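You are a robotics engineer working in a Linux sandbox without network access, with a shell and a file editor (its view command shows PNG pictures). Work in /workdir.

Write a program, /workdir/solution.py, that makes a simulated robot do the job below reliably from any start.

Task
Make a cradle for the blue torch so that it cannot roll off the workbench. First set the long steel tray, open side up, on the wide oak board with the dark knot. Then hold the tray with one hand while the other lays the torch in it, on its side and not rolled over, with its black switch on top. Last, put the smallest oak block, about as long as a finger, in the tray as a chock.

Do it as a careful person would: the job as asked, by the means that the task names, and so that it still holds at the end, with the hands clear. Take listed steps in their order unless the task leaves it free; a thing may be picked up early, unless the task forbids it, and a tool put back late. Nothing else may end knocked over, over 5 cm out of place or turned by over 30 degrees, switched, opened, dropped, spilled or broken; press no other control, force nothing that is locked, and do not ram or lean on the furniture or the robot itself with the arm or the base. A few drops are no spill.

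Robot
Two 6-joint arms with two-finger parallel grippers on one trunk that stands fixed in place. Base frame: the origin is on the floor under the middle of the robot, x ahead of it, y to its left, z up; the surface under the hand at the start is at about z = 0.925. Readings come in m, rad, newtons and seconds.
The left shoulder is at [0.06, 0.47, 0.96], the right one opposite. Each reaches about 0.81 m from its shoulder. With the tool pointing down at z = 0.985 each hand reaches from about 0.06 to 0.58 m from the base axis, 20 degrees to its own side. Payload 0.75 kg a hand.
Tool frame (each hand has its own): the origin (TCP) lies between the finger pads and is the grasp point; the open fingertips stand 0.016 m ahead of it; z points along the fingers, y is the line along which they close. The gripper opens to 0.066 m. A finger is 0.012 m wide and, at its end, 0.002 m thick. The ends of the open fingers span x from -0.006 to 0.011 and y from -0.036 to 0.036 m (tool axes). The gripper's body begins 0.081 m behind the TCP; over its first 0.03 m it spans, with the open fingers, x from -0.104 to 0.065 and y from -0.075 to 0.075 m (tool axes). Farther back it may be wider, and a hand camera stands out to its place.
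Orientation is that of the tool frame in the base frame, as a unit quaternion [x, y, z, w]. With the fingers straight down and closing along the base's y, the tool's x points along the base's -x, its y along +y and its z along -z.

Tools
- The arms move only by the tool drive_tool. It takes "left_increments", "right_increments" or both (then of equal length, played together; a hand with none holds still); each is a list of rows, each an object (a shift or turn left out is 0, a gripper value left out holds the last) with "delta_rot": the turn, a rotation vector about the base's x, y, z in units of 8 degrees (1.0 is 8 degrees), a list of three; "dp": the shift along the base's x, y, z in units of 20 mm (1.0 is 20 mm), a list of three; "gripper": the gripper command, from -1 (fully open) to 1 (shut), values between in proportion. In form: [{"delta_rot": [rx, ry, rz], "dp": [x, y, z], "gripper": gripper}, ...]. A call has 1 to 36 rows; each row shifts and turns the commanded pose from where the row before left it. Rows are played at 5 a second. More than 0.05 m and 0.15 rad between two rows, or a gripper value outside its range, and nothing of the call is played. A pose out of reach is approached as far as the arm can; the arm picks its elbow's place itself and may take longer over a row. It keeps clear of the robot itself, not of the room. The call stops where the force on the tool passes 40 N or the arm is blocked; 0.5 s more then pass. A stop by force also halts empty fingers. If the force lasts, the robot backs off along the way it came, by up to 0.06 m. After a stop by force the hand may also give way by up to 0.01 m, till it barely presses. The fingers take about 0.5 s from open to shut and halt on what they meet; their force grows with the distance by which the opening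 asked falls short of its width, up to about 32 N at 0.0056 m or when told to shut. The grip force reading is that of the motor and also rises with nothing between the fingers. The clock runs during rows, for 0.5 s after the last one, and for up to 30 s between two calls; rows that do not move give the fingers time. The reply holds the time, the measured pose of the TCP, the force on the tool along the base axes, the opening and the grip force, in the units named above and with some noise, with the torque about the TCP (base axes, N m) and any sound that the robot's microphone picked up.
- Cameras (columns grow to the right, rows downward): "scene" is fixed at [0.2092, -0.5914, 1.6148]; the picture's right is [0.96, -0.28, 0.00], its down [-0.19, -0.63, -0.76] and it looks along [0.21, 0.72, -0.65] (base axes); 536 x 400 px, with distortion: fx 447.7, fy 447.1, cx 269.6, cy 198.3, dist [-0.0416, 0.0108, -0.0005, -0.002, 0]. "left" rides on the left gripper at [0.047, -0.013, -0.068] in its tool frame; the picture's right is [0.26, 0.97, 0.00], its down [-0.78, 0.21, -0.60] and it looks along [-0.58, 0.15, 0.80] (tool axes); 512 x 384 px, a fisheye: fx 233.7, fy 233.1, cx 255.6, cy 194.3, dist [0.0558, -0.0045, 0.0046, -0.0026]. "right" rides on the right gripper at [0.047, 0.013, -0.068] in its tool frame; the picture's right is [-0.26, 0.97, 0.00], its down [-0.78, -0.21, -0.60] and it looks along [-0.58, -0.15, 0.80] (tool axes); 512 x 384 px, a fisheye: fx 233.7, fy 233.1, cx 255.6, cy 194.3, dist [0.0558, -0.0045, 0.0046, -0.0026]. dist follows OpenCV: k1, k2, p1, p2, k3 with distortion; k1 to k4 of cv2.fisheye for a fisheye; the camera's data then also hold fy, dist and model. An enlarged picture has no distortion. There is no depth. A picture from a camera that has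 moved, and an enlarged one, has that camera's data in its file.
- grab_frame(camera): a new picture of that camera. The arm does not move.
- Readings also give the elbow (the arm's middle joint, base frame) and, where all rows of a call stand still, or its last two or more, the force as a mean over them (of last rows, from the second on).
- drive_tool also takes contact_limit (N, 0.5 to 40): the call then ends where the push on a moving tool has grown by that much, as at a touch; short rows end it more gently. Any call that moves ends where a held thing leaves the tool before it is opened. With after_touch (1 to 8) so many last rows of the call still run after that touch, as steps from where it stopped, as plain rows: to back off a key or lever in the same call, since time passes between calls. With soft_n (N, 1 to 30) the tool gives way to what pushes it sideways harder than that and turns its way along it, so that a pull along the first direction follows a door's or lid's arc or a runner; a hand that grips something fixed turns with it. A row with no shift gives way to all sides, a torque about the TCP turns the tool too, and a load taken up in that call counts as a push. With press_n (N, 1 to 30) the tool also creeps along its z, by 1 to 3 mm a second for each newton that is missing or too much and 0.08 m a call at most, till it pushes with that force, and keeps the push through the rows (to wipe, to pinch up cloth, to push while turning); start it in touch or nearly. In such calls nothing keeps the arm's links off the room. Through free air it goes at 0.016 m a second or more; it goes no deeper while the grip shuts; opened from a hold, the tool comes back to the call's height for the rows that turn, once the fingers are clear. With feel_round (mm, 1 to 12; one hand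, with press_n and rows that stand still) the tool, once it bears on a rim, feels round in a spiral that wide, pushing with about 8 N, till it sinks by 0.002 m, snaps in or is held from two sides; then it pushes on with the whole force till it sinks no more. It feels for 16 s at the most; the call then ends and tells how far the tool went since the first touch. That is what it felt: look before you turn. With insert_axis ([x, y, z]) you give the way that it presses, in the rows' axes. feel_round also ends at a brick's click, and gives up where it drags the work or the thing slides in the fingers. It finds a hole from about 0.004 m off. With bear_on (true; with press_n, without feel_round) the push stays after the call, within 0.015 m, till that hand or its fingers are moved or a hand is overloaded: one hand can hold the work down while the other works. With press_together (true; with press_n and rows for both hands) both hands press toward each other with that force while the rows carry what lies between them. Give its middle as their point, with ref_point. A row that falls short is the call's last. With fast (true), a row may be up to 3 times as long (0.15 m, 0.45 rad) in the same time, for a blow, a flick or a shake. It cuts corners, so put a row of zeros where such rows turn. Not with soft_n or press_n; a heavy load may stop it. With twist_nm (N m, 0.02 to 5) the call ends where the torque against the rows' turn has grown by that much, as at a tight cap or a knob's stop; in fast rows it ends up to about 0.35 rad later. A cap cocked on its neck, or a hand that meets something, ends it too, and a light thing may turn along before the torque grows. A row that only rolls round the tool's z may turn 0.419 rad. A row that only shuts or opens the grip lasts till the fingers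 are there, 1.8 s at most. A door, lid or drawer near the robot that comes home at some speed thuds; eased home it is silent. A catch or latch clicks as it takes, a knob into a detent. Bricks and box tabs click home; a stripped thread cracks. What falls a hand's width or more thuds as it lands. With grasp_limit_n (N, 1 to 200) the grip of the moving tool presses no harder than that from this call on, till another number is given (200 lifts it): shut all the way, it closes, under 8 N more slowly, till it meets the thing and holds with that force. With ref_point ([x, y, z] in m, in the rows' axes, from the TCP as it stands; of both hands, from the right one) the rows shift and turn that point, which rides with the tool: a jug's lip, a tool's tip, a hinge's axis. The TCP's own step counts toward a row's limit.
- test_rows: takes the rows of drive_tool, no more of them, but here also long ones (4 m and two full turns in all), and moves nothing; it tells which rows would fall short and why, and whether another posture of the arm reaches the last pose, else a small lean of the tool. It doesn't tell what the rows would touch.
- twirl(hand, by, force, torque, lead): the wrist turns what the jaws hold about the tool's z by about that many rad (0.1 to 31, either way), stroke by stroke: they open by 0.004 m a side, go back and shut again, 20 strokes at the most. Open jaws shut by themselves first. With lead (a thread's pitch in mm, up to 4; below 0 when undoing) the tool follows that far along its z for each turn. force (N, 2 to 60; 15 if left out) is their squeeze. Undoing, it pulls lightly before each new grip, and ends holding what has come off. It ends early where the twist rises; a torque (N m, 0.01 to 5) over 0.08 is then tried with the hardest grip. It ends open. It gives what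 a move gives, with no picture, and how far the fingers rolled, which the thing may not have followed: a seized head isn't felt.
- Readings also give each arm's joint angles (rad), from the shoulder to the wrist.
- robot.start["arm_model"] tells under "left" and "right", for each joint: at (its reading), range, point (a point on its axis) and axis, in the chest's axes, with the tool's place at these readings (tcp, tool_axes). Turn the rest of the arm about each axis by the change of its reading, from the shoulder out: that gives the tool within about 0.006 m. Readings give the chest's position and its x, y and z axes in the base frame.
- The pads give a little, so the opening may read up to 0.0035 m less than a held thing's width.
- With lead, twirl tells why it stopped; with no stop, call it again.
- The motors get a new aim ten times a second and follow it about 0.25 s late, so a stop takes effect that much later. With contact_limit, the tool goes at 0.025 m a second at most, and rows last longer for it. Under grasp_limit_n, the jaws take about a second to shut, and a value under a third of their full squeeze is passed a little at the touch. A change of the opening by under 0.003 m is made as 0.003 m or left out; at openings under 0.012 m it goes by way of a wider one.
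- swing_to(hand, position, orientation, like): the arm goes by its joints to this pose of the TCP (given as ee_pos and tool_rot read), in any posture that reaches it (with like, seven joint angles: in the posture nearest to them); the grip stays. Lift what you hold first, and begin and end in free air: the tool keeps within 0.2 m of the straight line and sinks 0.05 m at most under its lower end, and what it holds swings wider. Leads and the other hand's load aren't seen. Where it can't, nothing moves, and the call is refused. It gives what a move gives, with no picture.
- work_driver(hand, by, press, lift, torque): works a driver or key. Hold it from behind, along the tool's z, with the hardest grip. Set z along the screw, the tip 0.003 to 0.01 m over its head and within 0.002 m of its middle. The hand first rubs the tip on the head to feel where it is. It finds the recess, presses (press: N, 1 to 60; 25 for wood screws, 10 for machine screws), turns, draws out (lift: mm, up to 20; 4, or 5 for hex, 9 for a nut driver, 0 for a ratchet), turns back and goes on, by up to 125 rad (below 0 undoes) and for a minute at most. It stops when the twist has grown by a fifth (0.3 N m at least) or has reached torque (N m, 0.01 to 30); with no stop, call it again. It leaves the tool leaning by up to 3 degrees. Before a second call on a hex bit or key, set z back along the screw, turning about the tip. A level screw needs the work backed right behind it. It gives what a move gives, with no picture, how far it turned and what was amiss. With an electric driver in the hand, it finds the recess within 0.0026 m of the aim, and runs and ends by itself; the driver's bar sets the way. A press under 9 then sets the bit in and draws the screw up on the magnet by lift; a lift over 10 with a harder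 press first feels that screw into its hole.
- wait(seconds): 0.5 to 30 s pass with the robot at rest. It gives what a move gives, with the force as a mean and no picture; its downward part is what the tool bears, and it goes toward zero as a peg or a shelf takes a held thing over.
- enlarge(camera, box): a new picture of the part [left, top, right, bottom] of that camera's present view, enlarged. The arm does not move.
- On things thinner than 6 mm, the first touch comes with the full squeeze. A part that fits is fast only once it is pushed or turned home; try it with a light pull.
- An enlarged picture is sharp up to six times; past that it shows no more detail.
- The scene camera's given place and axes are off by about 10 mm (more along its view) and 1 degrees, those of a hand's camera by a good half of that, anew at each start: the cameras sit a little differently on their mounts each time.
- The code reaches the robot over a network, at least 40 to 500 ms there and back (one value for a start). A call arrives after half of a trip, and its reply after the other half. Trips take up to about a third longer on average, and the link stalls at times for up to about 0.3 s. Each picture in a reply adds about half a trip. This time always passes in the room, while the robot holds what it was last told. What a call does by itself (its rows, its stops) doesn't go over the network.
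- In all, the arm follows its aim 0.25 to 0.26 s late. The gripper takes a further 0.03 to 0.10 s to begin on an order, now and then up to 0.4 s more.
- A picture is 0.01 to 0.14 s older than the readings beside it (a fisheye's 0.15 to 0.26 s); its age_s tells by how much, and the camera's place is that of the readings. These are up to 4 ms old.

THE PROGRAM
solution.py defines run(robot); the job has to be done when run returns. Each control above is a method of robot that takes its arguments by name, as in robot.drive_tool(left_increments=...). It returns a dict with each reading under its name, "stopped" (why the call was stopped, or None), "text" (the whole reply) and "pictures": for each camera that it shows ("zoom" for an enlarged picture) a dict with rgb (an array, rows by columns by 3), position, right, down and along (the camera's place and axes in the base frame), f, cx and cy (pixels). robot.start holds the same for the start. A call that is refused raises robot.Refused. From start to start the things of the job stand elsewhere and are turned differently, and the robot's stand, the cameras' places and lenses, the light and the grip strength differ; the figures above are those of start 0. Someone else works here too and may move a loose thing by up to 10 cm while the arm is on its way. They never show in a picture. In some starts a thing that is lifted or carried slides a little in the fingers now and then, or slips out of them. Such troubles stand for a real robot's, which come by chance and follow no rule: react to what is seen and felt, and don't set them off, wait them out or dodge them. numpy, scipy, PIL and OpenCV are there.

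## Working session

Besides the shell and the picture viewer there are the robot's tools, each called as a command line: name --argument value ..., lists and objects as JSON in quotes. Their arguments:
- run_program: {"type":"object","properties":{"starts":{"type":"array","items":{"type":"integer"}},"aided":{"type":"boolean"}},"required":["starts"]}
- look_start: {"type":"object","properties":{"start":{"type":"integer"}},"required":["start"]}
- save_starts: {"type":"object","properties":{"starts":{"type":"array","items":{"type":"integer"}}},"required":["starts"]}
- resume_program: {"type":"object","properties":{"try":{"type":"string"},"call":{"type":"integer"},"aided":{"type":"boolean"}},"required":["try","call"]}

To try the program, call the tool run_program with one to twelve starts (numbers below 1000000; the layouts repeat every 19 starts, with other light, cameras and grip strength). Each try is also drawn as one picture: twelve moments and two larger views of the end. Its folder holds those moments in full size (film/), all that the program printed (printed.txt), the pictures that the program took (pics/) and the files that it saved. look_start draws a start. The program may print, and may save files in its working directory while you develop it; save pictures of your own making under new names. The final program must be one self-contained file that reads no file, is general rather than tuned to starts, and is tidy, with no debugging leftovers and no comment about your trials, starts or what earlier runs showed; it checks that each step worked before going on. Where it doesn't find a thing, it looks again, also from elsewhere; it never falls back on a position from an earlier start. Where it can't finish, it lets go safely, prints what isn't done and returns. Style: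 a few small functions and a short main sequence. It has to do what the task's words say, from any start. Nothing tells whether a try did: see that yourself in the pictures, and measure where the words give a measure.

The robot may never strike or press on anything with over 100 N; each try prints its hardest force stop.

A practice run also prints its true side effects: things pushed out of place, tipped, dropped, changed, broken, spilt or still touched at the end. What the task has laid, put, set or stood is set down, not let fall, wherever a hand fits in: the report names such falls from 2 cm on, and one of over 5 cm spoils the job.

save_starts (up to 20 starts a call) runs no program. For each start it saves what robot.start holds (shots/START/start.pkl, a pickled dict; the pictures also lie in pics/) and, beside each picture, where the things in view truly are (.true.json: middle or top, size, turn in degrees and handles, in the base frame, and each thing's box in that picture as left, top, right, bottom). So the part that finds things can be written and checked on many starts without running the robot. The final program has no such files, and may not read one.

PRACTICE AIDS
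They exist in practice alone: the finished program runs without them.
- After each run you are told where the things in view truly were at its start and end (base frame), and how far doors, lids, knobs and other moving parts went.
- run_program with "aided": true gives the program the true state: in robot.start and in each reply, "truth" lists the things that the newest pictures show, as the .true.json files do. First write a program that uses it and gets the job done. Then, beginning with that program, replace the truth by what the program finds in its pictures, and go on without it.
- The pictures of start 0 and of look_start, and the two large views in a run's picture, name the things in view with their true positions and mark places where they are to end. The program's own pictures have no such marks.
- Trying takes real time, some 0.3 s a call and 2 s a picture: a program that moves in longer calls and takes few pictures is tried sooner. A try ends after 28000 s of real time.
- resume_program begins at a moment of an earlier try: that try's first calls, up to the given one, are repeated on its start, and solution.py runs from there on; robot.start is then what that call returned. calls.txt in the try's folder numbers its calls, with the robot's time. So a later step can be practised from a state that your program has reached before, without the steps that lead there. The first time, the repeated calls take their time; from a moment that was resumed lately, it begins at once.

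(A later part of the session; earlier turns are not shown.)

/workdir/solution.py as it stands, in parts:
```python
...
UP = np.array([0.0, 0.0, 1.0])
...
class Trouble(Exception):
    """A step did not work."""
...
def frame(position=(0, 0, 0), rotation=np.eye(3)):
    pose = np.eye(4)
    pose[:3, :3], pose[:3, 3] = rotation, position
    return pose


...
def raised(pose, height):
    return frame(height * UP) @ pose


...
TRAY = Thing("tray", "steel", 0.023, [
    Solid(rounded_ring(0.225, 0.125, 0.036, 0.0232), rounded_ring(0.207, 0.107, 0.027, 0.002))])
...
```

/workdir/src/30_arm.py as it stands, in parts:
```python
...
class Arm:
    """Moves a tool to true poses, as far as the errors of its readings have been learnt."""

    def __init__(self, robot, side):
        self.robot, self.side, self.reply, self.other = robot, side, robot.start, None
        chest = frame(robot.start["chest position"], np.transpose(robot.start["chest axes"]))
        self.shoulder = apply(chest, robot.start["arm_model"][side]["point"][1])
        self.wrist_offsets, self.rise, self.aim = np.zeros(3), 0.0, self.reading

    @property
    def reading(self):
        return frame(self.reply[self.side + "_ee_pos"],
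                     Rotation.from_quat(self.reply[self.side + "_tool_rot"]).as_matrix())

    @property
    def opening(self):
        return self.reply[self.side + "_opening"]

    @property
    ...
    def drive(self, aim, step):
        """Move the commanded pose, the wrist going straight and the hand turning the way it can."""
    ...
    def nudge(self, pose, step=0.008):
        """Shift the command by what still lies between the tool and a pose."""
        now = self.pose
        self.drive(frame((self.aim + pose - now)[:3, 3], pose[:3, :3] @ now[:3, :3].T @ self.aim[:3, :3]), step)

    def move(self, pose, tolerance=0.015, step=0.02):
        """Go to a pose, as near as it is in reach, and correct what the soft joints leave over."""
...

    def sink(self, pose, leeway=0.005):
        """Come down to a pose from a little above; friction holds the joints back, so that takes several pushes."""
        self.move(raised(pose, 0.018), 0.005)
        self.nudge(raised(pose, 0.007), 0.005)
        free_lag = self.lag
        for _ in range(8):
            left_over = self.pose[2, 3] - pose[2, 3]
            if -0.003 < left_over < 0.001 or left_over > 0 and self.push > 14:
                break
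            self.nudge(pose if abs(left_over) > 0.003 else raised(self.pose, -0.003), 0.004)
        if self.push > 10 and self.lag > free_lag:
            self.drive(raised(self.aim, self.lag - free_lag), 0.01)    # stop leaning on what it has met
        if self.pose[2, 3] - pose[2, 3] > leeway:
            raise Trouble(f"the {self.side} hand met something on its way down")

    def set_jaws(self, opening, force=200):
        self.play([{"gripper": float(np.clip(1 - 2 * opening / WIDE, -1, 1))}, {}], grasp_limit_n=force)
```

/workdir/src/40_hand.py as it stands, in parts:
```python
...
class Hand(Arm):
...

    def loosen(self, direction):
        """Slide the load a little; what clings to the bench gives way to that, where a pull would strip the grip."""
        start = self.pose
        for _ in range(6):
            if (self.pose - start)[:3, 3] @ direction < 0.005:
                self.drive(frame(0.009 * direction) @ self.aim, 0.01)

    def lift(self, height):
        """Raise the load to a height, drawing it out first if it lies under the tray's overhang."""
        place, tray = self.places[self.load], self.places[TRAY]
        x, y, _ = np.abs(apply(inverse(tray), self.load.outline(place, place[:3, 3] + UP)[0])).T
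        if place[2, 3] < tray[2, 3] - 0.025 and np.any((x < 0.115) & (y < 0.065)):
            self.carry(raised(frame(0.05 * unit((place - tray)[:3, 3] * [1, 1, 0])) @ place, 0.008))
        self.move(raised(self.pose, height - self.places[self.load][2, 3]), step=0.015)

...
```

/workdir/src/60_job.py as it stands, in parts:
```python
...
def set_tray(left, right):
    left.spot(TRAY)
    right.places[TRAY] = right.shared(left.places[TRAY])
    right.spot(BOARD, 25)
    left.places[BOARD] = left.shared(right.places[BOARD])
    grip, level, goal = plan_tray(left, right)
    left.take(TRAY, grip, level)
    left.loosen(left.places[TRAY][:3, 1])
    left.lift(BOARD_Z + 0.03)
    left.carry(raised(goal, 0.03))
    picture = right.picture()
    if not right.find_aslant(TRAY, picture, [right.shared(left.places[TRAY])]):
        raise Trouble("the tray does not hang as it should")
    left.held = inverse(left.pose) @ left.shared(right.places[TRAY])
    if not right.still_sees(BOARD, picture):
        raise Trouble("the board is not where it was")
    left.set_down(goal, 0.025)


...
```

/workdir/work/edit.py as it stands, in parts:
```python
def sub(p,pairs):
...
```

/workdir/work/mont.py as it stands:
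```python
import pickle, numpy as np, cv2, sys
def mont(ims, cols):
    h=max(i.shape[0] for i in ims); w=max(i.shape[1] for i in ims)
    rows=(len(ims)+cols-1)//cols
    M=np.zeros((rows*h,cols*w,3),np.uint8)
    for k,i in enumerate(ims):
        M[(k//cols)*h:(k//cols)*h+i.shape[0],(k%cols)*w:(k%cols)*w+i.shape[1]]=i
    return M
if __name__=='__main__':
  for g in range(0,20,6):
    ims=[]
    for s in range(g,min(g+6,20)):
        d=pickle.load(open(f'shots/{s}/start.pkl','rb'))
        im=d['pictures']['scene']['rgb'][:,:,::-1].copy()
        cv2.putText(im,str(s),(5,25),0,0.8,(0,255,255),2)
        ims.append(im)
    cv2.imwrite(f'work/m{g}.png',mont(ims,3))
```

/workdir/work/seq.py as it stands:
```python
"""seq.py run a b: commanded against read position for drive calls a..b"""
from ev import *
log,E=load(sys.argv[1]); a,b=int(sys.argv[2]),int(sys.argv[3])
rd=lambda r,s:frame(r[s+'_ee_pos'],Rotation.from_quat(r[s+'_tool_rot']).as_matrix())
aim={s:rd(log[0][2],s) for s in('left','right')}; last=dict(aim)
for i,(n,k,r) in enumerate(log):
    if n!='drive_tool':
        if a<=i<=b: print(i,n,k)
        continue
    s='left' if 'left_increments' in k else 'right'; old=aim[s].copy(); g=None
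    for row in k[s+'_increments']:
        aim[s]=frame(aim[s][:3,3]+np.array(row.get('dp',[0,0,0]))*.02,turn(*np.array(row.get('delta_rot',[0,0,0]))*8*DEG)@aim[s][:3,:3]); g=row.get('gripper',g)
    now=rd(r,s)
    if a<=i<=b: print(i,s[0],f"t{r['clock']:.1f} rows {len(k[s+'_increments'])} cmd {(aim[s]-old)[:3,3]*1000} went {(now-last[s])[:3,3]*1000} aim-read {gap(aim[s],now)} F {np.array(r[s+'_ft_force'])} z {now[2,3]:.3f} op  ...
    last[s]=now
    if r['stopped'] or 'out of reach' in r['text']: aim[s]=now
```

resume_program --try "031_start83" --call 23 --aided true

```text
start 83: the program ran to its end; ended at 68 s after 12 calls; force stops 0; side effects: magnet tray is still touched; picture: runs/033_start83/film.png
truly, at the start (base frame, m): magnetic parts tray middle [0.521, 0.248, 0.937], turned -90.0 degrees; thick oak sample middle [0.484, 0.036, 0.944], turned -99.0 degrees; torch middle [0.349, -0.125, 0.947], turned 12.0 degrees; magnet tray top [0.521, 0.248, 0.929], turned -90.0 degrees; oak scrap middle [0.522, -0.174, 0.935], turned -168.0 degrees; box of wood screws middle [0.465, 0.576, 0.951], turned -90.0 degrees; long oak offcut middle [0.592, 0.733, 0.944], turned -104.0 degrees; orbital sander middle [0.586, 0.491, 0.995], turned 50.0 degrees
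truly, at the end (base frame, m): magnetic parts tray middle [0.522, 0.222, 0.967], turned -89.0 degrees; thick oak sample middle [0.484, 0.036, 0.944], turned -99.0 degrees; torch middle [0.349, -0.125, 0.947], turned 12.0 degrees; magnet tray top [0.522, 0.222, 0.959], turned -89.0 degrees; oak scrap middle [0.522, -0.174, 0.935], turned -168.0 degrees; orbital sander middle [0.586, 0.491, 0.995], turned 50.0 degrees; wood router middle [0.744, 0.164, 1.039], turned -70.0 degrees; box of wood screws middle [0.465, 0.576, 0.951], turned -90.0 degrees; coiled cable middle [0.81, -0.039, 0.932], turned -60.0 degrees; safety goggles middle [0.875, 0.553, 0.962], turned -120.0 degrees
[523.1 311.8 953.1] 0.0026
0 [-0.2  0.   0. ] [0.3 0.2 0.1] 0.0026 [-5.9, 3.5, -1.3]
1 [-0.3 -0.1  0. ] [0.5 0.3 0.2] 0.0026 [-12.9, 5.5, -7.2]
2 [-0.5 -0.3  0.1] [0.9 0.6 0.3] 0.0026 [-13.1, 7.0, -10.6]
3 [-0.5 -0.4  0.1] [1.3 1.1 0.4] 0.0026 [-15.6, 8.8, -13.4]
4 [-0.5 -0.3  0.3] [1.7 1.6 0.5] 0.0026 [-17.5, 11.1, -15.7]
5 [ -2.3 -13.9   4.7] [ 1.1  1.8 -0. ] 0.0026 [-8.2, 1.0, -9.1]
6 [ -2.  -18.6   9.3] [ 0.8  1.8 -0. ] 0.0026 [-8.4, 2.2, -10.0]
7 [ -2.6 -21.8  12.1] [ 0.8  2.  -0.1] 0.0026 [-6.7, 2.0, -9.9]
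8 [ -2.  -25.3  16.5] [ 0.8  1.9 -0.1] 0.0026 [-8.0, 1.2, -9.1]
9 [ -2.  -25.7  22.8] [ 0.9  2.4 -0.2] 0.0026 [-3.7, 2.0, -10.1]
10 [ -1.2 -25.9  30.8] [ 1.   2.6 -0.2] 0.0026 [-2.5, 1.0, -11.7]
[0.522, 0.222, 0.967] -89.0 1
```

```bash
cd /workdir/work; sed -n 13,20p ../runs/031_start86/trace.txt | cut -c1-170; python3 seq.py 031_start86 28 44 | cut -c1-190;  sed -n 13,20p ../runs/031_start85/trace.txt | cut -c1-170; python3 seq.py 031_start85 30 44 | cut -c1-190; sed -n 22,32p ../runs/031_start82/trace.txt | cut -c1-170; python3 seq.py 031_start82 58 71 | cut -c1-190
```

```text
[21] l down [ 1.   1.1 -0.4]mm [-0. -0.  0.]deg push 7 open 0.0280
[22] l clasp tray 0.0025 rel [ 0.9 60.6 23.9] x1 hd-0 p15 r-20
[30] r aslant tray (0.513,0.058,z0.992 y50 r2 p-3) guess (0.503,0.054,z0.990 y50 r3 p-0) m0.59 s0.70 st0.5 T(0.507,0.050,z0.982 y53 t4)
[30] still board True
[43] TROUBLE sink the left hand met something on its way down
Trying again: the left hand met something on its way down.
[56] l down [-2.5 -0.8  3.4]mm [ 0.1  0.5 -0.6]deg push -6 open 0.0025
[61] HOLD 0 of 0
28 l t60.3 rows 4 cmd [ 2.3 -2.9 17.6] went [ 2.2 -5.  18.7] aim-read [ 1.5 -0.3 24. ]mm [-1.7 -3.2 -0.2]deg F [10.1 -2.6 -4.8] z 1.014 op 0.0025   
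29 l t64.7 rows 18 cmd [ -62.6 -239.9   -4.9] went [ -61.8 -240.    10.3] aim-read [ 0.7 -0.2  8.8]mm [-1.7 -1.6 -0.4]deg F [-15.2  22.  -11. ] z 1.024 op 0.0025   
30 grab_frame {'camera': 'right'}
31 l t66.9 rows 3 cmd [ -7.8  -5.2 -14.5] went [ -5.   -5.2 -27.5] aim-read [-2.1 -0.1 21.8]mm [-3.1 -1.8 -1.1]deg F [ 17.3 -21.8   4.1] z 0.997 op 0.0025   
32 l t68.3 rows 3 cmd [-3.  -0.8 12.7] went [-4.3 -2.9  3.8] aim-read [-0.8  2.  30.7]mm [-3.9 -2.5 -0.7]deg F [ 12.  -17.5  -2.4] z 1.001 op 0.0025   
33 l t69.4 rows 2 cmd [1.4 2.3 8.6] went [-0.5  0.2 10.4] aim-read [ 1.1  4.1 28.9]mm [-3.3 -2.6 -0.1]deg F [ 16.8 -23.2   1.9] z 1.011 op 0.0025   
34 l t71.0 rows 4 cmd [  1.7   2.2 -12.7] went [ 0.7  2.5 -9.2] aim-read [ 2.1  3.7 25.4]mm [-3.  -2.8 -0.2]deg F [ 10.2 -14.7  -1.3] z 1.002 op 0.0025   
35 l t72.5 rows 4 cmd [  1.   -0.6 -10.5] went [ 1.8  1.3 -6.7] aim-read [ 1.3  1.9 21.7]mm [-3.  -2.2 -0.4]deg F [ 14.1 -17.8   2.6] z 0.995 op 0.0025   
36 l t73.9 rows 3 cmd [-1.  -2.2 -3.6] went [-1.1 -0.7 -0.2] aim-read [ 1.4  0.4 18.2]mm [-2.9 -1.9 -0.3]deg F [ 3.  -4.7 -3.7] z 0.995 op 0.0025   
37 l t75.0 rows 2 cmd [ 0.1 -1.4 -3.5] went [-0.2 -0.5  0.4] aim-read [ 1.7 -0.5 14.3]mm [-2.5 -1.6 -0.2]deg F [-8.2 13.3 -8.7] z 0.995 op 0.0025   
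38 l t76.4 rows 3 cmd [ 0.3 -0.9 -3.9] went [ 0.1 -0.4  0.5] aim-read [ 1.9 -1.   9.9]mm [-1.8 -1.3 -0.5]deg F [-10.   15.2  -7.6] z 0.996 op 0.0025   
39 l t77.7 rows 3 cmd [ 0.2 -0.5 -4.4] went [ 0.4 -0.3 -1. ] aim-read [ 1.7 -1.2  6.5]mm [-1.7 -1.1 -0.6]deg F [-13.6  19.6  -7.9] z 0.995 op 0.0025   
40 l t78.9 rows 2 cmd [-0.1 -0.2 -3.4] went [ 0.7 -0.6  0.1] aim-read [ 0.8 -0.8  2.9]mm [-1.5 -0.8 -0.7]deg F [ 2.2 -2.8  6. ] z 0.995 op 0.0025   
41 l t80.0 rows 2 cmd [-0.9  0.4 -3.5] went [ 0.3 -0.3 -0.1] aim-read [-0.4 -0.1 -0.5]mm [-1.3 -0.3 -0.7]deg F [ 2.8 -5.1  8.6] z 0.995 op 0.0025   
42 l t81.2 rows 2 cmd [-1.2  0.7 -3.4] went [ 0.   0.  -0.1] aim-read [-1.6  0.6 -3.8]mm [-1.1  0.2 -0.7]deg F [ 7.7 -9.4 11.8] z 0.995 op 0.0025   
43 l t82.7 rows 4 cmd [ 0.   0.  29.2] went [-4.   1.3 15.8] aim-read [ 2.4 -0.7  9.6]mm [-1.9 -1.1 -0.7]deg F [-13.7  19.  -11.3] z 1.011 op 0.0025   
44 r t84.1 rows 3 cmd [0. 0. 0.] went [-0.5 -2.2  7. ] aim-read [-0.9  1.6  7.3]mm [ 0.3 -1.3 -0.4]deg F [ 2.1  1.9 -0.3] z 1.103 op 0.0660 g-1.00  
[18] l find tray (0.515,0.207,z0.925 y-1 r0 p-0) m0.40 s0.98 st0.1 T(0.521,0.198,z0.925 y0 t0)
[21] l down [ 0.2 -0.  -0.3]mm [ 0.1  0.2 -0.1]deg push 6 open 0.0280
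[22] l clasp tray 0.0024 rel [ 0.4 61.2 23.4] x0 hd-0 p15 r-20
[30] r aslant tray (0.486,0.021,z0.995 y41 r1 p-3) guess (0.482,0.020,z0.990 y40 r2 p-0) m0.68 s0.83 st0.8 T(0.485,0.026,z0.987 y42 t3)
[30] still board True
[43] TROUBLE sink the left hand met something on its way down
Trying again: the left hand met something on its way down.
[57] TROUBLE sink the left hand met something on its way down
30 grab_frame {'camera': 'right'}
31 l t58.5 rows 3 cmd [ -0.9   0.  -17.5] went [  0.1  -2.7 -24.6] aim-read [ 1.3  1.8 16.2]mm [-2.5 -1.6 -0.6]deg F [ 10.3 -14.2   2.9] z 0.995 op 0.0024   
32 l t59.5 rows 2 cmd [-0.9  2.8  7.5] went [-0.4  2.5 -3.5] aim-read [ 0.8  2.1 27.3]mm [-3.3 -2.5 -0.6]deg F [ 17.6 -22.2   2.4] z 0.991 op 0.0024   
33 l t60.7 rows 3 cmd [-0.4  0.3 11.1] went [-0.5  0.1  6.2] aim-read [ 0.9  2.4 32.1]mm [-3.8 -2.9 -0.3]deg F [  8.2 -10.6  -5.9] z 0.998 op 0.0024   
34 l t61.9 rows 3 cmd [ 0.1  0.2 -6.1] went [ 0.4  0.7 -3.4] aim-read [ 0.5  1.9 29.4]mm [-3.7 -2.7 -0.4]deg F [ 18.7 -22.    1.8] z 0.994 op 0.0024   
35 l t63.3 rows 4 cmd [-0.3 -0.4 -9.7] went [ 0.  -0.2 -5.1] aim-read [ 0.2  1.7 24.8]mm [-3.2 -2.2 -0.3]deg F [ 16.6 -19.8   2.1] z 0.989 op 0.0024   
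36 l t64.5 rows 3 cmd [-0.3 -0.1 -4.6] went [-0.4  0.  -0.2] aim-read [ 0.4  1.5 20.4]mm [-2.6 -1.7 -0.2]deg F [ 8.3 -7.9 -2.5] z 0.989 op 0.0024   
37 l t65.6 rows 3 cmd [ 0.1 -0.1 -4.4] went [-0.1  0.1 -0.1] aim-read [ 0.6  1.3 16.1]mm [-2.1 -1.3 -0.2]deg F [ 6.4 -7.1 -1.5] z 0.989 op 0.0024   
38 l t66.8 rows 3 cmd [ 0.2 -0.2 -4.3] went [-0.6  0.4  0. ] aim-read [ 1.4  0.7 11.7]mm [-1.8 -1.1 -0.3]deg F [-3.3  5.5 -4.6] z 0.989 op 0.0024   
39 l t68.0 rows 3 cmd [ 0.8 -0.6 -4.3] went [-0.4  1.5  0.3] aim-read [ 2.7 -1.5  7.1]mm [-2.  -1.1 -0.5]deg F [-14.4  18.5  -8.4] z 0.989 op 0.0024   
40 l t69.2 rows 3 cmd [ 1.2 -2.2 -4.7] went [ 0.4 -1.7 -0.3] aim-read [ 3.5 -1.9  2.8]mm [-1.9 -1.1 -0.5]deg F [-8.9 10.6  0.8] z 0.989 op 0.0024   
41 l t70.4 rows 3 cmd [ 0.8 -0.5 -4.3] went [ 1.3 -1.2 -0.1] aim-read [ 3.  -1.2 -1.5]mm [-1.4 -0.8 -0.4]deg F [-8.1  9.4  4.1] z 0.989 op 0.0024   
42 l t71.6 rows 3 cmd [-0.5  0.8 -4.2] went [ 1.  -1.5 -0.2] aim-read [ 1.5  1.  -5.4]mm [-0.7 -0.2 -0.1]deg F [ 2.7 -4.6 13. ] z 0.988 op 0.0024   
43 l t73.1 rows 5 cmd [ 0.   0.  34.8] went [-1.2  2.  20. ] aim-read [ 2.7 -1.   9.4]mm [-2.  -1.1 -0.3]deg F [-16.5  19.3  -9.8] z 1.008 op 0.0024   
44 r t74.3 rows 3 cmd [0. 0. 0.] went [ 2.9  1.5 -2.6] aim-read [-0.4  1.2  2.8]mm [-0.2 -1.1 -0.4]deg F [-1.7 -0.7  0.3] z 1.119 op 0.0660 g-1.00  
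[44] roll -5
[44] plan torch c16.2 x-12 x-17 hd0 p35 r12 hold x70 hd-0 p0 r-20
[44] plan regrip x8 hd180 p-0 r-0 -> x8 hd180 p0 r-5
[44] handy (0.420,-0.130,z0.925 y-2 r0 p-0)
[47] r find torch (0.362,-0.055,z0.925 y-72 r0 p-0) m0.99 s0.99 st0.2 T(0.374,-0.066,z0.925 y-73 t0)
[50] r find torch (0.361,-0.055,z0.925 y-72 r0 p-0) m0.87 s1.00 st0.3 T(0.374,-0.066,z0.925 y-73 t0)
[55] r down [-0.1 -0.1 -2.2]mm [ 0.3 -0.3  0.2]deg push 4 open 0.0481
[56] r clasp torch 0.0259 rel [ 8.1 -0.3 21. ] x8 hd180 p0 r-0
[59] r aslant torch (0.420,-0.132,z0.970 y-2 r-4 p2) guess (0.418,-0.132,z0.968 y-2 r-3 p3) m0.56 s0.86 st0.3 T(0.432,-0.142,z0.962 y-2 t4)
[70] TROUBLE sink the right hand met something on its way down
Trying again: the right hand met something on its way down.
58 r t116.0 rows 16 cmd [ 63.7 -70.1  -0.5] went [ 65.9 -68.3  -9. ] aim-read [ 1.   1.3 15.8]mm [ 3.1 -2.7  0.1]deg F [20.6 18.3  4.1] z 0.981 op 0.0259   
59 grab_frame {'camera': 'right'}
60 r t118.3 rows 4 cmd [  1.    1.2 -26.5] went [  0.3  -0.3 -26.3] aim-read [ 1.8  2.8 15.6]mm [ 3.1 -2.9  0.1]deg F [19.1 17.1  1.4] z 0.955 op 0.0259   
61 r t119.9 rows 4 cmd [  0.5   1.6 -11. ] went [ 0.3  0.5 -5.4] aim-read [ 1.9  3.9 10. ]mm [ 2.8 -2.6  0.4]deg F [15.6 13.7  2.1] z 0.950 op 0.0259   
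62 r t121.7 rows 5 cmd [  0.1   1.1 -12.5] went [ 0.8  1.  -4.1] aim-read [1.2 4.  1.6]mm [ 2.1 -1.7  0.5]deg F [9.6 7.2 3.6] z 0.945 op 0.0259   
63 r t123.3 rows 4 cmd [-0.8  0.2 -8.3] went [-1.2  0.2 -3. ] aim-read [ 1.6  4.  -3.7]mm [ 1.6 -1.   0.2]deg F [-1.3 -1.6  2.1] z 0.942 op 0.0259   
64 r t124.6 rows 3 cmd [ 0.4  0.  -5.4] went [-0.7 -0.7 -1.8] aim-read [ 2.8  4.8 -7.3]mm [ 1.4 -0.7  0.1]deg F [-7.5 -8.7  1.8] z 0.941 op 0.0259   
65 r t125.8 rows 2 cmd [ 1.1  0.7 -3.6] went [ 0.5  0.4 -0.1] aim-read [  3.4   5.1 -10.8]mm [ 1.3 -0.7 -0. ]deg F [-14.7 -13.1   3.3] z 0.941 op 0.0259   
66 r t127.0 rows 2 cmd [ 0.7  0.3 -3.6] went [ 0.1  0.1 -0.2] aim-read [  4.    5.3 -14.2]mm [ 1.2 -0.5 -0.2]deg F [-11.  -10.3   8.6] z 0.940 op 0.0259   
67 r t128.2 rows 2 cmd [ 0.6  0.2 -3.3] went [1.2 1.  0. ] aim-read [  3.4   4.5 -17.5]mm [ 0.8 -0.2 -0.1]deg F [-15.  -14.3  10.1] z 0.940 op 0.0259   
68 r t129.3 rows 2 cmd [-0.7 -0.8 -3.3] went [ 0.5  0.6 -0.1] aim-read [  2.2   3.1 -20.7]mm [0.5 0.  0. ]deg F [-16.7 -14.3  11.4] z 0.940 op 0.0259   
69 r t130.5 rows 2 cmd [-1.1 -1.4 -3.2] went [ 0.4  0.3 -0.1] aim-read [  0.7   1.4 -23.9]mm [0.1 0.3 0.2]deg F [ 5.3  5.1 23.7] z 0.940 op 0.0259   
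70 r t132.3 rows 5 cmd [ 0.   0.  33.9] went [-4.3 -3.3  7.4] aim-read [5.  4.7 2.6]mm [ 2. -2. -0.]deg F [-17.1 -13.9  -7.5] z 0.948 op 0.0259   
71 r t133.6 rows 3 cmd [-4.7 -4.7 35.4] went [-3.4 -4.5 33.8] aim-read [3.6 4.5 4.2]mm [ 2.1 -1.8 -0.3]deg F [-15.3 -14.1  -8.9] z 0.981 op 0.0259   
```

```bash
cd /workdir && cat > work/p1.py <<'EOF'
import sys; sys.path.insert(0,'work')
from edit import sub
sub('src/30_arm.py', [
(("    def sink(self","    def set_jaws"), '''    def sink(self, pose, leeway=0.005):
        """Come down to a pose from a little above; friction holds the joints back, so that takes several pushes."""
        self.move(raised(pose, 0.018), 0.005)
        self.nudge(raised(pose, 0.007), 0.005)
        for _ in range(8):
            left_over = self.pose[2, 3] - pose[2, 3]
            if -0.003 < left_over < 0.001 or left_over > 0 and self.push > 14:
                break
            self.nudge(pose if abs(left_over) > 0.003 else raised(self.pose, -0.003), 0.004)
        lag = self.reading[2, 3] - self.aim[2, 3]
        if lag > 0.008:
            self.drive(raised(self.aim, lag - 0.005), 0.01)    # stop leaning on what it has met
        if self.pose[2, 3] - pose[2, 3] > leeway:
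            raise Trouble(f"the {self.side} hand met something on its way down")

'''),
(('''    @property
    def lag(self):''','''    @property
    def pose(self):'''),''),
])
sub('src/40_hand.py', [
(("    def loosen(self","    def lift(self, height):"), '''    def pull_loose(self):
        """Free the magnetic tray by a pull up and across its wall; a straight pull would strip the fingers off."""
        self.drive(frame(0.028 * UP - 0.018 * self.places[TRAY][:3, 1]) @ self.aim, 0.008)

'''),
])
sub('src/60_job.py', [
("    left.loosen(left.places[TRAY][:3, 1])\n", "    left.pull_loose()\n"),
])
EOF
python3 work/p1.py && python3 work/build.py work/dbg.py work/trace.py && python3 -m py_compile solution.py; cd work; sed -n 20,175p ../runs/031_start80/trace.txt | grep -v "l find\|still\|r find tray" | cut -c1-150 | head -120
```

```text
[40] HOLD 1 of 1
[42] r find torch (0.399,-0.168,z0.925 y-104 r0 p0) m0.96 s0.96 st0.7 T(0.405,-0.176,z0.925 y-104 t0)
[42] roll -4
[42] plan torch c1.1 x0 x3 hd0 p35 r12 hold x50 hd-0 p-10 r-20
[45] r find torch (0.397,-0.171,z0.925 y-104 r0 p0) m0.32 s1.00 st0.7 T(0.405,-0.176,z0.925 y-104 t0)
[47] r find torch (0.395,-0.173,z0.925 y-104 r0 p0) m0.69 s0.97 st0.1 T(0.405,-0.176,z0.925 y-104 t0)
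[50] r down [ 0.4 -0.2 -0.3]mm [0.1 0.  0.1]deg push 4 open 0.0480
[51] r clasp torch 0.0285 rel [ 3.2 -0.3 26.5] x3 hd-0 p35 r8
[63] l down [-0.3 -1.  -0.8]mm [-0.2 -0.2 -0.2]deg push 7 open 0.0275
[64] l clasp tray 0.0029 rel [49.3 59.9 24.5] x49 hd-0 p-10 r-20
   STOP 66 stopped in row 17 (right hand): the held thing left the tool; the commanded pose is now the measured one
[66] TROUBLE play the torch slipped out of the fingers
Trying again: the torch slipped out of the fingers.
[78] HOLD 1 of 1
[80] r find torch (0.463,-0.102,z0.925 y-33 r0 p-0) m1.00 s1.00 st0.3 T(0.471,-0.109,z0.914 y-35 t36)
[80] roll None
[83] r find torch (0.461,-0.097,z0.925 y-33 r0 p-0) m0.91 s0.97 st0.2 T(0.471,-0.109,z0.914 y-35 t36)
[83] roll None
[86] r find torch (0.466,-0.106,z0.925 y-33 r0 p-0) m1.00 s1.00 st0.0 T(0.471,-0.109,z0.914 y-35 t36)
[86] roll None
[86] plan torch c359.3 x-8 x0 hd-0 p51 r0 hold x70 hd-0 p0 r-20
[86] plan regrip x-20 hd0 p0 r30 -> x-20 hd-3 p2 r-30
[86] handy (0.460,-0.141,z0.925 y54 r0 p-0)
[90] r find torch (0.460,-0.103,z0.925 y-33 r0 p-0) m0.81 s0.95 st0.4 T(0.471,-0.109,z0.914 y-35 t36)
[92] r find torch (0.461,-0.104,z0.925 y-33 r0 p-0) m0.87 s0.92 st0.2 T(0.471,-0.109,z0.914 y-35 t36)
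[97] r down [0.  1.  3.7]mm [ 0.3  0.1 -0.1]deg push 3 open 0.0477
[98] r clasp torch 0.0291 rel [-20.6  -3.9  31.4] x-21 hd-0 p-0 r30
[102] r aslant torch (0.461,-0.138,z0.994 y51 r2 p4) guess (0.457,-0.144,z0.997 y54 r2 p1) m0.58 s0.79 st0.6 T(0.461,-0.151,z0.987 y48 t91)
[110] r down [-3.8 -2.9  4.8]mm [-1.5  2.5  0.1]deg push -2 open 0.0287
[114] r find torch (0.446,-0.146,z0.925 y55 r0 p-0) m0.88 s1.00 st0.1 T(0.450,-0.153,z0.908 y53 t108)
[114] roll None
[117] r find torch (0.445,-0.139,z0.925 y55 r0 p-0) m1.00 s1.00 st0.1 T(0.450,-0.153,z0.908 y53 t108)
[117] roll None
[120] r find torch (0.449,-0.151,z0.925 y55 r0 p-0) m0.88 s1.00 st0.0 T(0.450,-0.153,z0.908 y53 t108)
[120] roll None
[120] plan torch c409.1 x-12 x-12 hd-0 p51 r0 hold x50 hd-0 p0 r-20
[120] plan regrip x-20 hd0 p0 r30 -> x-20 hd-3 p2 r-30
[120] handy (0.449,-0.151,z0.925 y54 r0 p-0)
[125] r find torch (0.444,-0.145,z0.925 y56 r0 p-0) m0.89 s1.00 st0.1 T(0.450,-0.153,z0.908 y53 t108)
[127] r find torch (0.444,-0.145,z0.925 y56 r0 p-0) m0.92 s0.99 st0.2 T(0.450,-0.153,z0.908 y53 t108)
[134] r down [1.2 0.1 3.5]mm [ 0.3 -0.2 -0.2]deg push 7 open 0.0471
[135] r clasp torch 0.0292 rel [-20.2  -5.3  30.4] x-20 hd-0 p0 r30
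[138] r aslant torch (0.447,-0.149,z0.980 y53 r2 p3) guess (0.448,-0.149,z0.980 y54 r2 p2) m0.57 s0.85 st0.2 T(0.454,-0.159,z0.963 y52 t164)
[146] TROUBLE sink the right hand met something on its way down
Trying again: the right hand met something on its way down.
[154] r down [0.1 0.6 0.4]mm [ 0.3 -0.3  0.3]deg push 7 open 0.0289
[163] HOLD 1 of 1
[165] r find torch (0.446,-0.147,z0.925 y55 r0 p-0) m1.00 s1.00 st0.5 T(0.449,-0.153,z0.908 y52 t108)
[165] roll None
[168] r find torch (0.444,-0.138,z0.925 y54 r0 p-0) m1.00 s1.00 st0.2 T(0.449,-0.153,z0.908 y52 t108)
[168] roll None
[170] r find torch (0.448,-0.149,z0.925 y54 r0 p-0) m0.98 s0.99 st0.3 T(0.449,-0.153,z0.908 y52 t108)
[170] roll None
[170] plan torch c411.2 x-12 x-12 hd-0 p51 r0 hold x50 hd-0 p0 r-20
[170] plan regrip x-20 hd0 p0 r30 -> x-20 hd-3 p2 r-30
[170] handy (0.448,-0.149,z0.925 y55 r0 p-0)
[173] r find torch (0.443,-0.145,z0.925 y55 r0 p-0) m0.87 s1.00 st0.2 T(0.449,-0.153,z0.908 y52 t108)
[176] r find torch (0.443,-0.144,z0.925 y55 r0 p-0) m0.91 s0.97 st0.3 T(0.449,-0.153,z0.908 y52 t108)
[183] r down [-0.4 -0.5  3.2]mm [0.1 0.1 0. ]deg push -3 open 0.0479
[184] r clasp torch 0.0290 rel [-20.7  -4.7  30.9] x-21 hd0 p0 r30
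[187] r aslant torch (0.447,-0.147,z0.978 y53 r2 p3) guess (0.447,-0.149,z0.979 y55 r2 p2) m0.59 s0.85 st0.2 T(0.454,-0.158,z0.961 y53 t164)
[195] r down [-2.2 -1.2  8.6]mm [-1.3  2.1  0.1]deg push -8 open 0.0285
[199] r find torch (0.450,-0.154,z0.925 y52 r0 p-0) m1.00 s1.00 st0.2 T(0.454,-0.163,z0.901 y51 t143)
[199] roll None
[202] r find torch (0.449,-0.147,z0.925 y52 r0 p-0) m1.00 s1.00 st0.1 T(0.454,-0.163,z0.901 y51 t143)
[202] roll None
[204] r find torch (0.450,-0.158,z0.925 y52 r0 p-0) m0.89 s1.00 st0.1 T(0.454,-0.163,z0.901 y51 t143)
[204] roll None
[204] plan torch c414.3 x-8 x0 hd-0 p51 r0 hold x70 hd-0 p0 r-20
[204] plan regrip x-20 hd0 p0 r30 -> x-20 hd-3 p2 r-30
[204] handy (0.450,-0.158,z0.925 y39 r0 p-0)
[207] r find torch (0.447,-0.154,z0.925 y52 r0 p-0) m0.87 s1.00 st0.2 T(0.454,-0.163,z0.901 y51 t143)
[210] r find torch (0.447,-0.153,z0.925 y52 r0 p-0) m0.91 s0.96 st0.5 T(0.454,-0.163,z0.901 y51 t143)
[217] r down [-0.9 -0.9  2.5]mm [-0.   0.5  0. ]deg push -4 open 0.0475
[218] r clasp torch 0.0290 rel [-21.1  -4.6  30.4] x-21 hd-0 p-0 r30
[221] r aslant torch (0.458,-0.152,z0.978 y36 r2 p2) guess (0.452,-0.157,z0.979 y39 r1 p2) m0.64 s0.83 st0.2 T(0.460,-0.167,z0.960 y39 t157)
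[231] TROUBLE sink the right hand met something on its way down
Trying again: the right hand met something on its way down.
[236] r down [ 0.4 -0.5  0.6]mm [ 0.3 -0.3 -0. ]deg push 6 open 0.0285
[248] HOLD 1 of 1
[250] r find torch (0.447,-0.152,z0.925 y51 r0 p-0) m1.00 s1.00 st0.5 T(0.452,-0.161,z0.901 y50 t143)
[250] roll None
[253] r find torch (0.446,-0.145,z0.925 y51 r0 p-0) m1.00 s1.00 st0.2 T(0.452,-0.161,z0.901 y50 t143)
[253] roll None
[256] r find torch (0.448,-0.156,z0.925 y50 r0 p-0) m0.97 s1.00 st0.1 T(0.452,-0.161,z0.901 y50 t143)
[256] roll None
[256] plan torch c418.1 x-8 x0 hd-0 p51 r0 hold x70 hd-0 p0 r-20
[256] plan regrip x-20 hd0 p0 r30 -> x-20 hd-3 p2 r-30
[256] handy (0.448,-0.156,z0.925 y39 r0 p-0)
[259] r find torch (0.445,-0.151,z0.925 y51 r0 p-0) m0.87 s1.00 st0.1 T(0.452,-0.161,z0.901 y50 t143)
[262] r find torch (0.444,-0.151,z0.925 y51 r0 p-0) m0.90 s0.97 st0.3 T(0.452,-0.161,z0.901 y50 t143)
[270] r down [-0.3 -0.4  2.6]mm [ 0.2  0.4 -0.3]deg push 1 open 0.0475
[271] r clasp torch 0.0292 rel [-20.5  -4.9  28.5] x-20 hd-0 p-0 r30
[274] r aslant torch (0.451,-0.153,z0.984 y39 r2 p2) guess (0.450,-0.154,z0.984 y39 r1 p2) m0.58 s0.85 st0.2 T(0.459,-0.165,z0.965 y40 t157)
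[285] r down [-0.7 -3.4  7.6]mm [-1.3  1.9  0.2]deg push -6 open 0.0290
[289] r find torch (0.445,-0.156,z0.925 y41 r0 p-0) m1.00 s1.00 st0.4 T(0.452,-0.169,z0.903 y44 t143)
[289] roll None
[292] r find torch (0.444,-0.151,z0.925 y41 r0 p-0) m1.00 s1.00 st0.3 T(0.452,-0.169,z0.903 y44 t143)
[292] roll None
[294] r find torch (0.446,-0.161,z0.925 y41 r0 p-0) m0.90 s1.00 st0.1 T(0.452,-0.169,z0.903 y44 t143)
[294] roll None
[294] plan torch c439.4 x0 x8 hd-0 p51 r0 hold x50 hd-0 p-10 r-20
[294] plan regrip x-20 hd0 p0 r30 -> x-20 hd-3 p2 r-30
[294] handy (0.446,-0.161,z0.925 y39 r0 p-0)
[298] r find torch (0.442,-0.156,z0.925 y41 r0 p-0) m0.89 s1.00 st0.1 T(0.452,-0.169,z0.903 y44 t143)
[301] r find torch (0.443,-0.156,z0.925 y41 r0 p-0) m0.90 s0.95 st0.2 T(0.452,-0.169,z0.903 y44 t143)
[308] r down [2.6 0.7 3.5]mm [ 1.  -0.5 -0.5]deg push 2 open 0.0477
[309] r clasp torch 0.0291 rel [-18.5  -5.7  31.2] x-18 hd0 p1 r30
[312] r aslant torch (0.453,-0.155,z0.994 y37 r1 p1) guess (0.448,-0.159,z0.993 y39 r1 p0) m0.59 s0.81 st0.1 T(0.456,-0.172,z0.986 y41 t86)
[324] TROUBLE sink the right hand met something on its way down
Trying again: the right hand met something on its way down.
[329] r down [-1.2  0.3  0.1]mm [ 0.1  0.2 -0.1]deg push 8 open 0.0290
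[342] HOLD 1 of 1
[344] r find torch (0.443,-0.157,z0.925 y40 r0 p-0) m1.00 s1.00 st0.9 T(0.450,-0.169,z0.903 y43 t143)
[344] roll None
[347] r find torch (0.443,-0.152,z0.925 y40 r0 p-0) m1.00 s1.00 st0.1 T(0.450,-0.169,z0.903 y43 t143)
[347] roll None
[350] r find torch (0.444,-0.161,z0.925 y40 r0 p-0) m1.00 s1.00 st0.1 T(0.450,-0.169,z0.903 y43 t143)
[350] roll None
[350] plan torch c441.6 x0 x8 hd-0 p51 r0 hold x50 hd-0 p-10 r-20
```

```bash
cd /workdir/work; cat ev.py | head -50; sed -n 175,260p ../runs/031_start80/trace.txt | grep -v "l find\|still\|r find tray" | cut -c1-150 | head -70; python3 ev.py 031_start80 42 80 83 86 114 165
```

```text
"""offline helpers: replay the fits of a logged run"""
import sys; sys.path.insert(0,'/workdir/work')
from core import *
exec(open('/workdir/work/dbg.py').read())
from mont import mont
THINGS={t.name:t for t in (TRAY,BOARD,TORCH,BLOCK)}
class Fake:
    def __init__(s,r): s.start=r; s.pic=None
def load(run):
    return pickle.load(open(f'/workdir/runs/{run}/log.pkl','rb')),pickle.load(open(f'/workdir/runs/{run}/events.pkl','rb'))
def view_of(log,e):
    pic=list(log[e['pic']][2]['pictures'].values())[0]
    return View(pic,e['cam']@inverse(View(pic).pose),[(p,Solid(s)) for p,s in e['covers']])
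def thing_of(e):
    t=THINGS[e['thing']]; return (ON_STEEL if e['mirrored'] else ON_WOOD)[t][int(e.get('level')==0.03)]
def draw(view,items,scale=2,im=None):
    if im is None: im=cv2.resize(view.picture['rgb'][...,::-1],None,fx=scale,fy=scale,interpolation=cv2.INTER_CUBIC)
    for th,pose,col in items:
        P=th.outline(pose,view.eye)[0]
        if not len(P): continue
        for u,sh in zip(view.project(P),view.shows(P)):
            if np.all(np.abs(u)<3000): cv2.circle(im,tuple(np.rint(((u+.5)*scale-.5)*8).astype(int)),8 if sh else 4,col if sh else (128,128,128),-1,cv2.LINE_AA,3)
    return im
if __name__=='__main__':
    # ev.py run n n n ...: overlays of guess (red) and fit (green)
    import os
    ims=[]; sc=float(os.environ.get('SC',1.25))
    for a in sys.argv[1:]:
        if '_' in a: log,E=load(a); run_=a; continue
        es=[e for e in E if e['n']==int(a)]; v=view_of(log,es[0]); im=None
        good=[e for e in es if e['fit'] is not None]
        e=max(good,key=lambda e:e.get('merit',0)) if good else es[0]
        v=view_of(log,e); im=draw(v,[(thing_of(e),e['fit'],(0,255,0)) if good else (thing_of(e),e['guess'],(0,0,255))],sc,im)
        cv2.putText(im,f'{run_} {a}',(5,18),0,0.55,(0,255,255),1); ims.append(im)
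    cv2.imwrite('/workdir/work/s.png',mont(ims,min(len(ims),int(os.environ.get('COLS',2)))))
[412] r find torch (0.346,-0.118,z0.925 y59 r0 p-0) m1.00 s1.00 st0.4 T(0.357,-0.134,z0.903 y61 t143)
[412] roll None
[414] r find torch (0.348,-0.127,z0.925 y59 r0 p-0) m0.96 s1.00 st0.0 T(0.357,-0.134,z0.903 y61 t143)
[414] roll None
[414] plan torch c421.0 x-12 x-12 hd-0 p51 r0 hold x50 hd-0 p0 r-20
[414] plan regrip x-20 hd0 p0 r30 -> x-20 hd-3 p2 r-30
[414] handy (0.420,-0.141,z0.925 y57 r0 p-0)
[417] r find torch (0.346,-0.123,z0.925 y59 r0 p-0) m0.87 s1.00 st0.1 T(0.357,-0.134,z0.903 y61 t143)
[419] r find torch (0.346,-0.123,z0.925 y59 r0 p-0) m0.93 s0.98 st0.2 T(0.357,-0.134,z0.903 y61 t143)
[424] r down [-0.2 -0.   2.4]mm [ 0.2  0.1 -0.3]deg push 8 open 0.0473
[425] r clasp torch 0.0291 rel [-20.6  -5.2  29.8] x-21 hd0 p0 r30
[428] r aslant torch (0.419,-0.140,z0.983 y58 r-0 p2) guess (0.419,-0.141,z0.983 y58 r0 p2) m0.54 s0.79 st0.2 T(0.428,-0.152,z0.976 y61 t85)
[437] r down [-2.  -1.9  3.5]mm [-0.7  0.7  0.5]deg push 0 open 0.0289
[441] r find torch (0.415,-0.139,z0.925 y58 r0 p-0) m0.87 s1.00 st0.2 T(0.423,-0.152,z0.915 y61 t72)
[441] roll None
[443] r find torch (0.412,-0.133,z0.925 y58 r0 p-0) m1.00 s1.00 st0.3 T(0.423,-0.152,z0.915 y61 t72)
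[443] roll 79
[443] plan torch c33.5 x0 x-55 hd-3 p37 r0 hold x30 hd-0 p0 r-20
[443] plan regrip x-20 hd0 p0 r30 -> x-20 hd-3 p2 r-30
[443] handy (0.412,-0.133,z0.925 y44 r0 p-0)
[446] r find torch (0.412,-0.139,z0.925 y58 r0 p-0) m0.82 s0.96 st0.4 T(0.423,-0.152,z0.915 y61 t72)
[449] r find torch (0.413,-0.139,z0.925 y58 r0 p-0) m0.87 s0.93 st0.3 T(0.423,-0.152,z0.915 y61 t72)
[455] r down [-0.2 -0.8  2.5]mm [-0.   0.2  0.1]deg push -2 open 0.0480
[456] r clasp torch 0.0290 rel [-21.1  -4.8  30.1] x-21 hd0 p-0 r30
[459] r aslant torch (0.412,-0.132,z0.979 y44 r0 p1) guess (0.413,-0.132,z0.979 y45 r0 p1) m0.56 s0.80 st0.1 T(0.419,-0.142,z0.971 y44 t13)
[467] r down [-2.1 -0.7  4.6]mm [-0.8  0.9  0.6]deg push -4 open 0.0290
[471] r find torch (0.408,-0.129,z0.925 y46 r0 p-0) m1.00 s1.00 st0.4 T(0.413,-0.141,z0.925 y45 t0)
[471] roll -3
[471] plan torch c0.7 x0 x3 hd0 p35 r12 hold x50 hd-0 p-10 r-20
[474] r find torch (0.407,-0.128,z0.925 y45 r0 p-0) m0.61 s1.00 st0.1 T(0.413,-0.141,z0.925 y45 t0)
[476] r find torch (0.408,-0.128,z0.925 y45 r0 p-0) m0.69 s0.99 st0.5 T(0.413,-0.141,z0.925 y45 t0)
[479] r down [0.7 0.6 0.5]mm [ 0.2 -0.3  0.1]deg push 7 open 0.0480
[480] r clasp torch 0.0285 rel [ 4.  -1.1 27. ] x4 hd0 p36 r9
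[491] l down [-1.   0.6 -1.3]mm [ 0.3  0.3 -0.3]deg push -5 open 0.0279
[492] l clasp tray 0.0028 rel [49.7 61.4 25. ] x50 hd0 p-10 r-19
[496] r aslant torch (0.453,0.050,z1.007 y44 r-1 p-1) guess (0.454,0.052,z1.005 y43 r-1 p1) m0.45 s0.83 st0.4 T(0.463,0.037,z1.005 y43 t2)
[507] r down [-1.5 -2.   6. ]mm [ 0.3 -0.1 -0.1]deg push -8 open 0.0281
[516] r find torch (0.449,0.045,z0.967 y43 r0 p-0) m0.97 s0.97 st1.0 T(0.463,0.038,z0.967 y43 t0)
[516] roll -5
[516] HOLD 2 of 2
[518] r find block (0.644,-0.197,z0.925 y-5 r0 p-0) m0.74 s0.74 st0.3 T(0.650,-0.211,z0.925 y-5 t0)
[518] plan block c0.5 x-12 hd-0 p40 r0
[521] r find block (0.644,-0.196,z0.925 y-5 r0 p-0) m0.55 s1.00 st0.1 T(0.650,-0.211,z0.925 y-5 t0)
[525] r find block (0.643,-0.196,z0.925 y-5 r0 p-0) m0.89 s0.90 st0.2 T(0.650,-0.211,z0.925 y-5 t0)
[532] r down [ 1.8 -0.  -2.5]mm [-0.1 -0.1 -0.1]deg push 2 open 0.0481
[533] r clasp block 0.0289 rel [-10.    0.7  21.2] x-10 hd0 p40 r-0
[538] r aslant block (0.396,0.061,z1.002 y45 r-1 p2) guess (0.395,0.060,z1.006 y44 r0 p-0) m0.52 s0.89 st0.6 T(0.406,0.050,z1.003 y44 t3)
[549] r down [-3.5 -4.2  4. ]mm [-1.8  1.   0.2]deg push -2 open 0.0289
[553] r find torch (0.449,0.045,z0.967 y43 r0 p-0) m0.98 s0.98 st0.8 T(0.463,0.038,z0.967 y43 t0)
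[553] roll -6
[553] r find block (0.390,0.054,z0.967 y44 r0 p-0) m0.91 s1.00 st0.6 T(0.403,0.046,z0.967 y44 t0)
[553] HOLD 3 of 3
```

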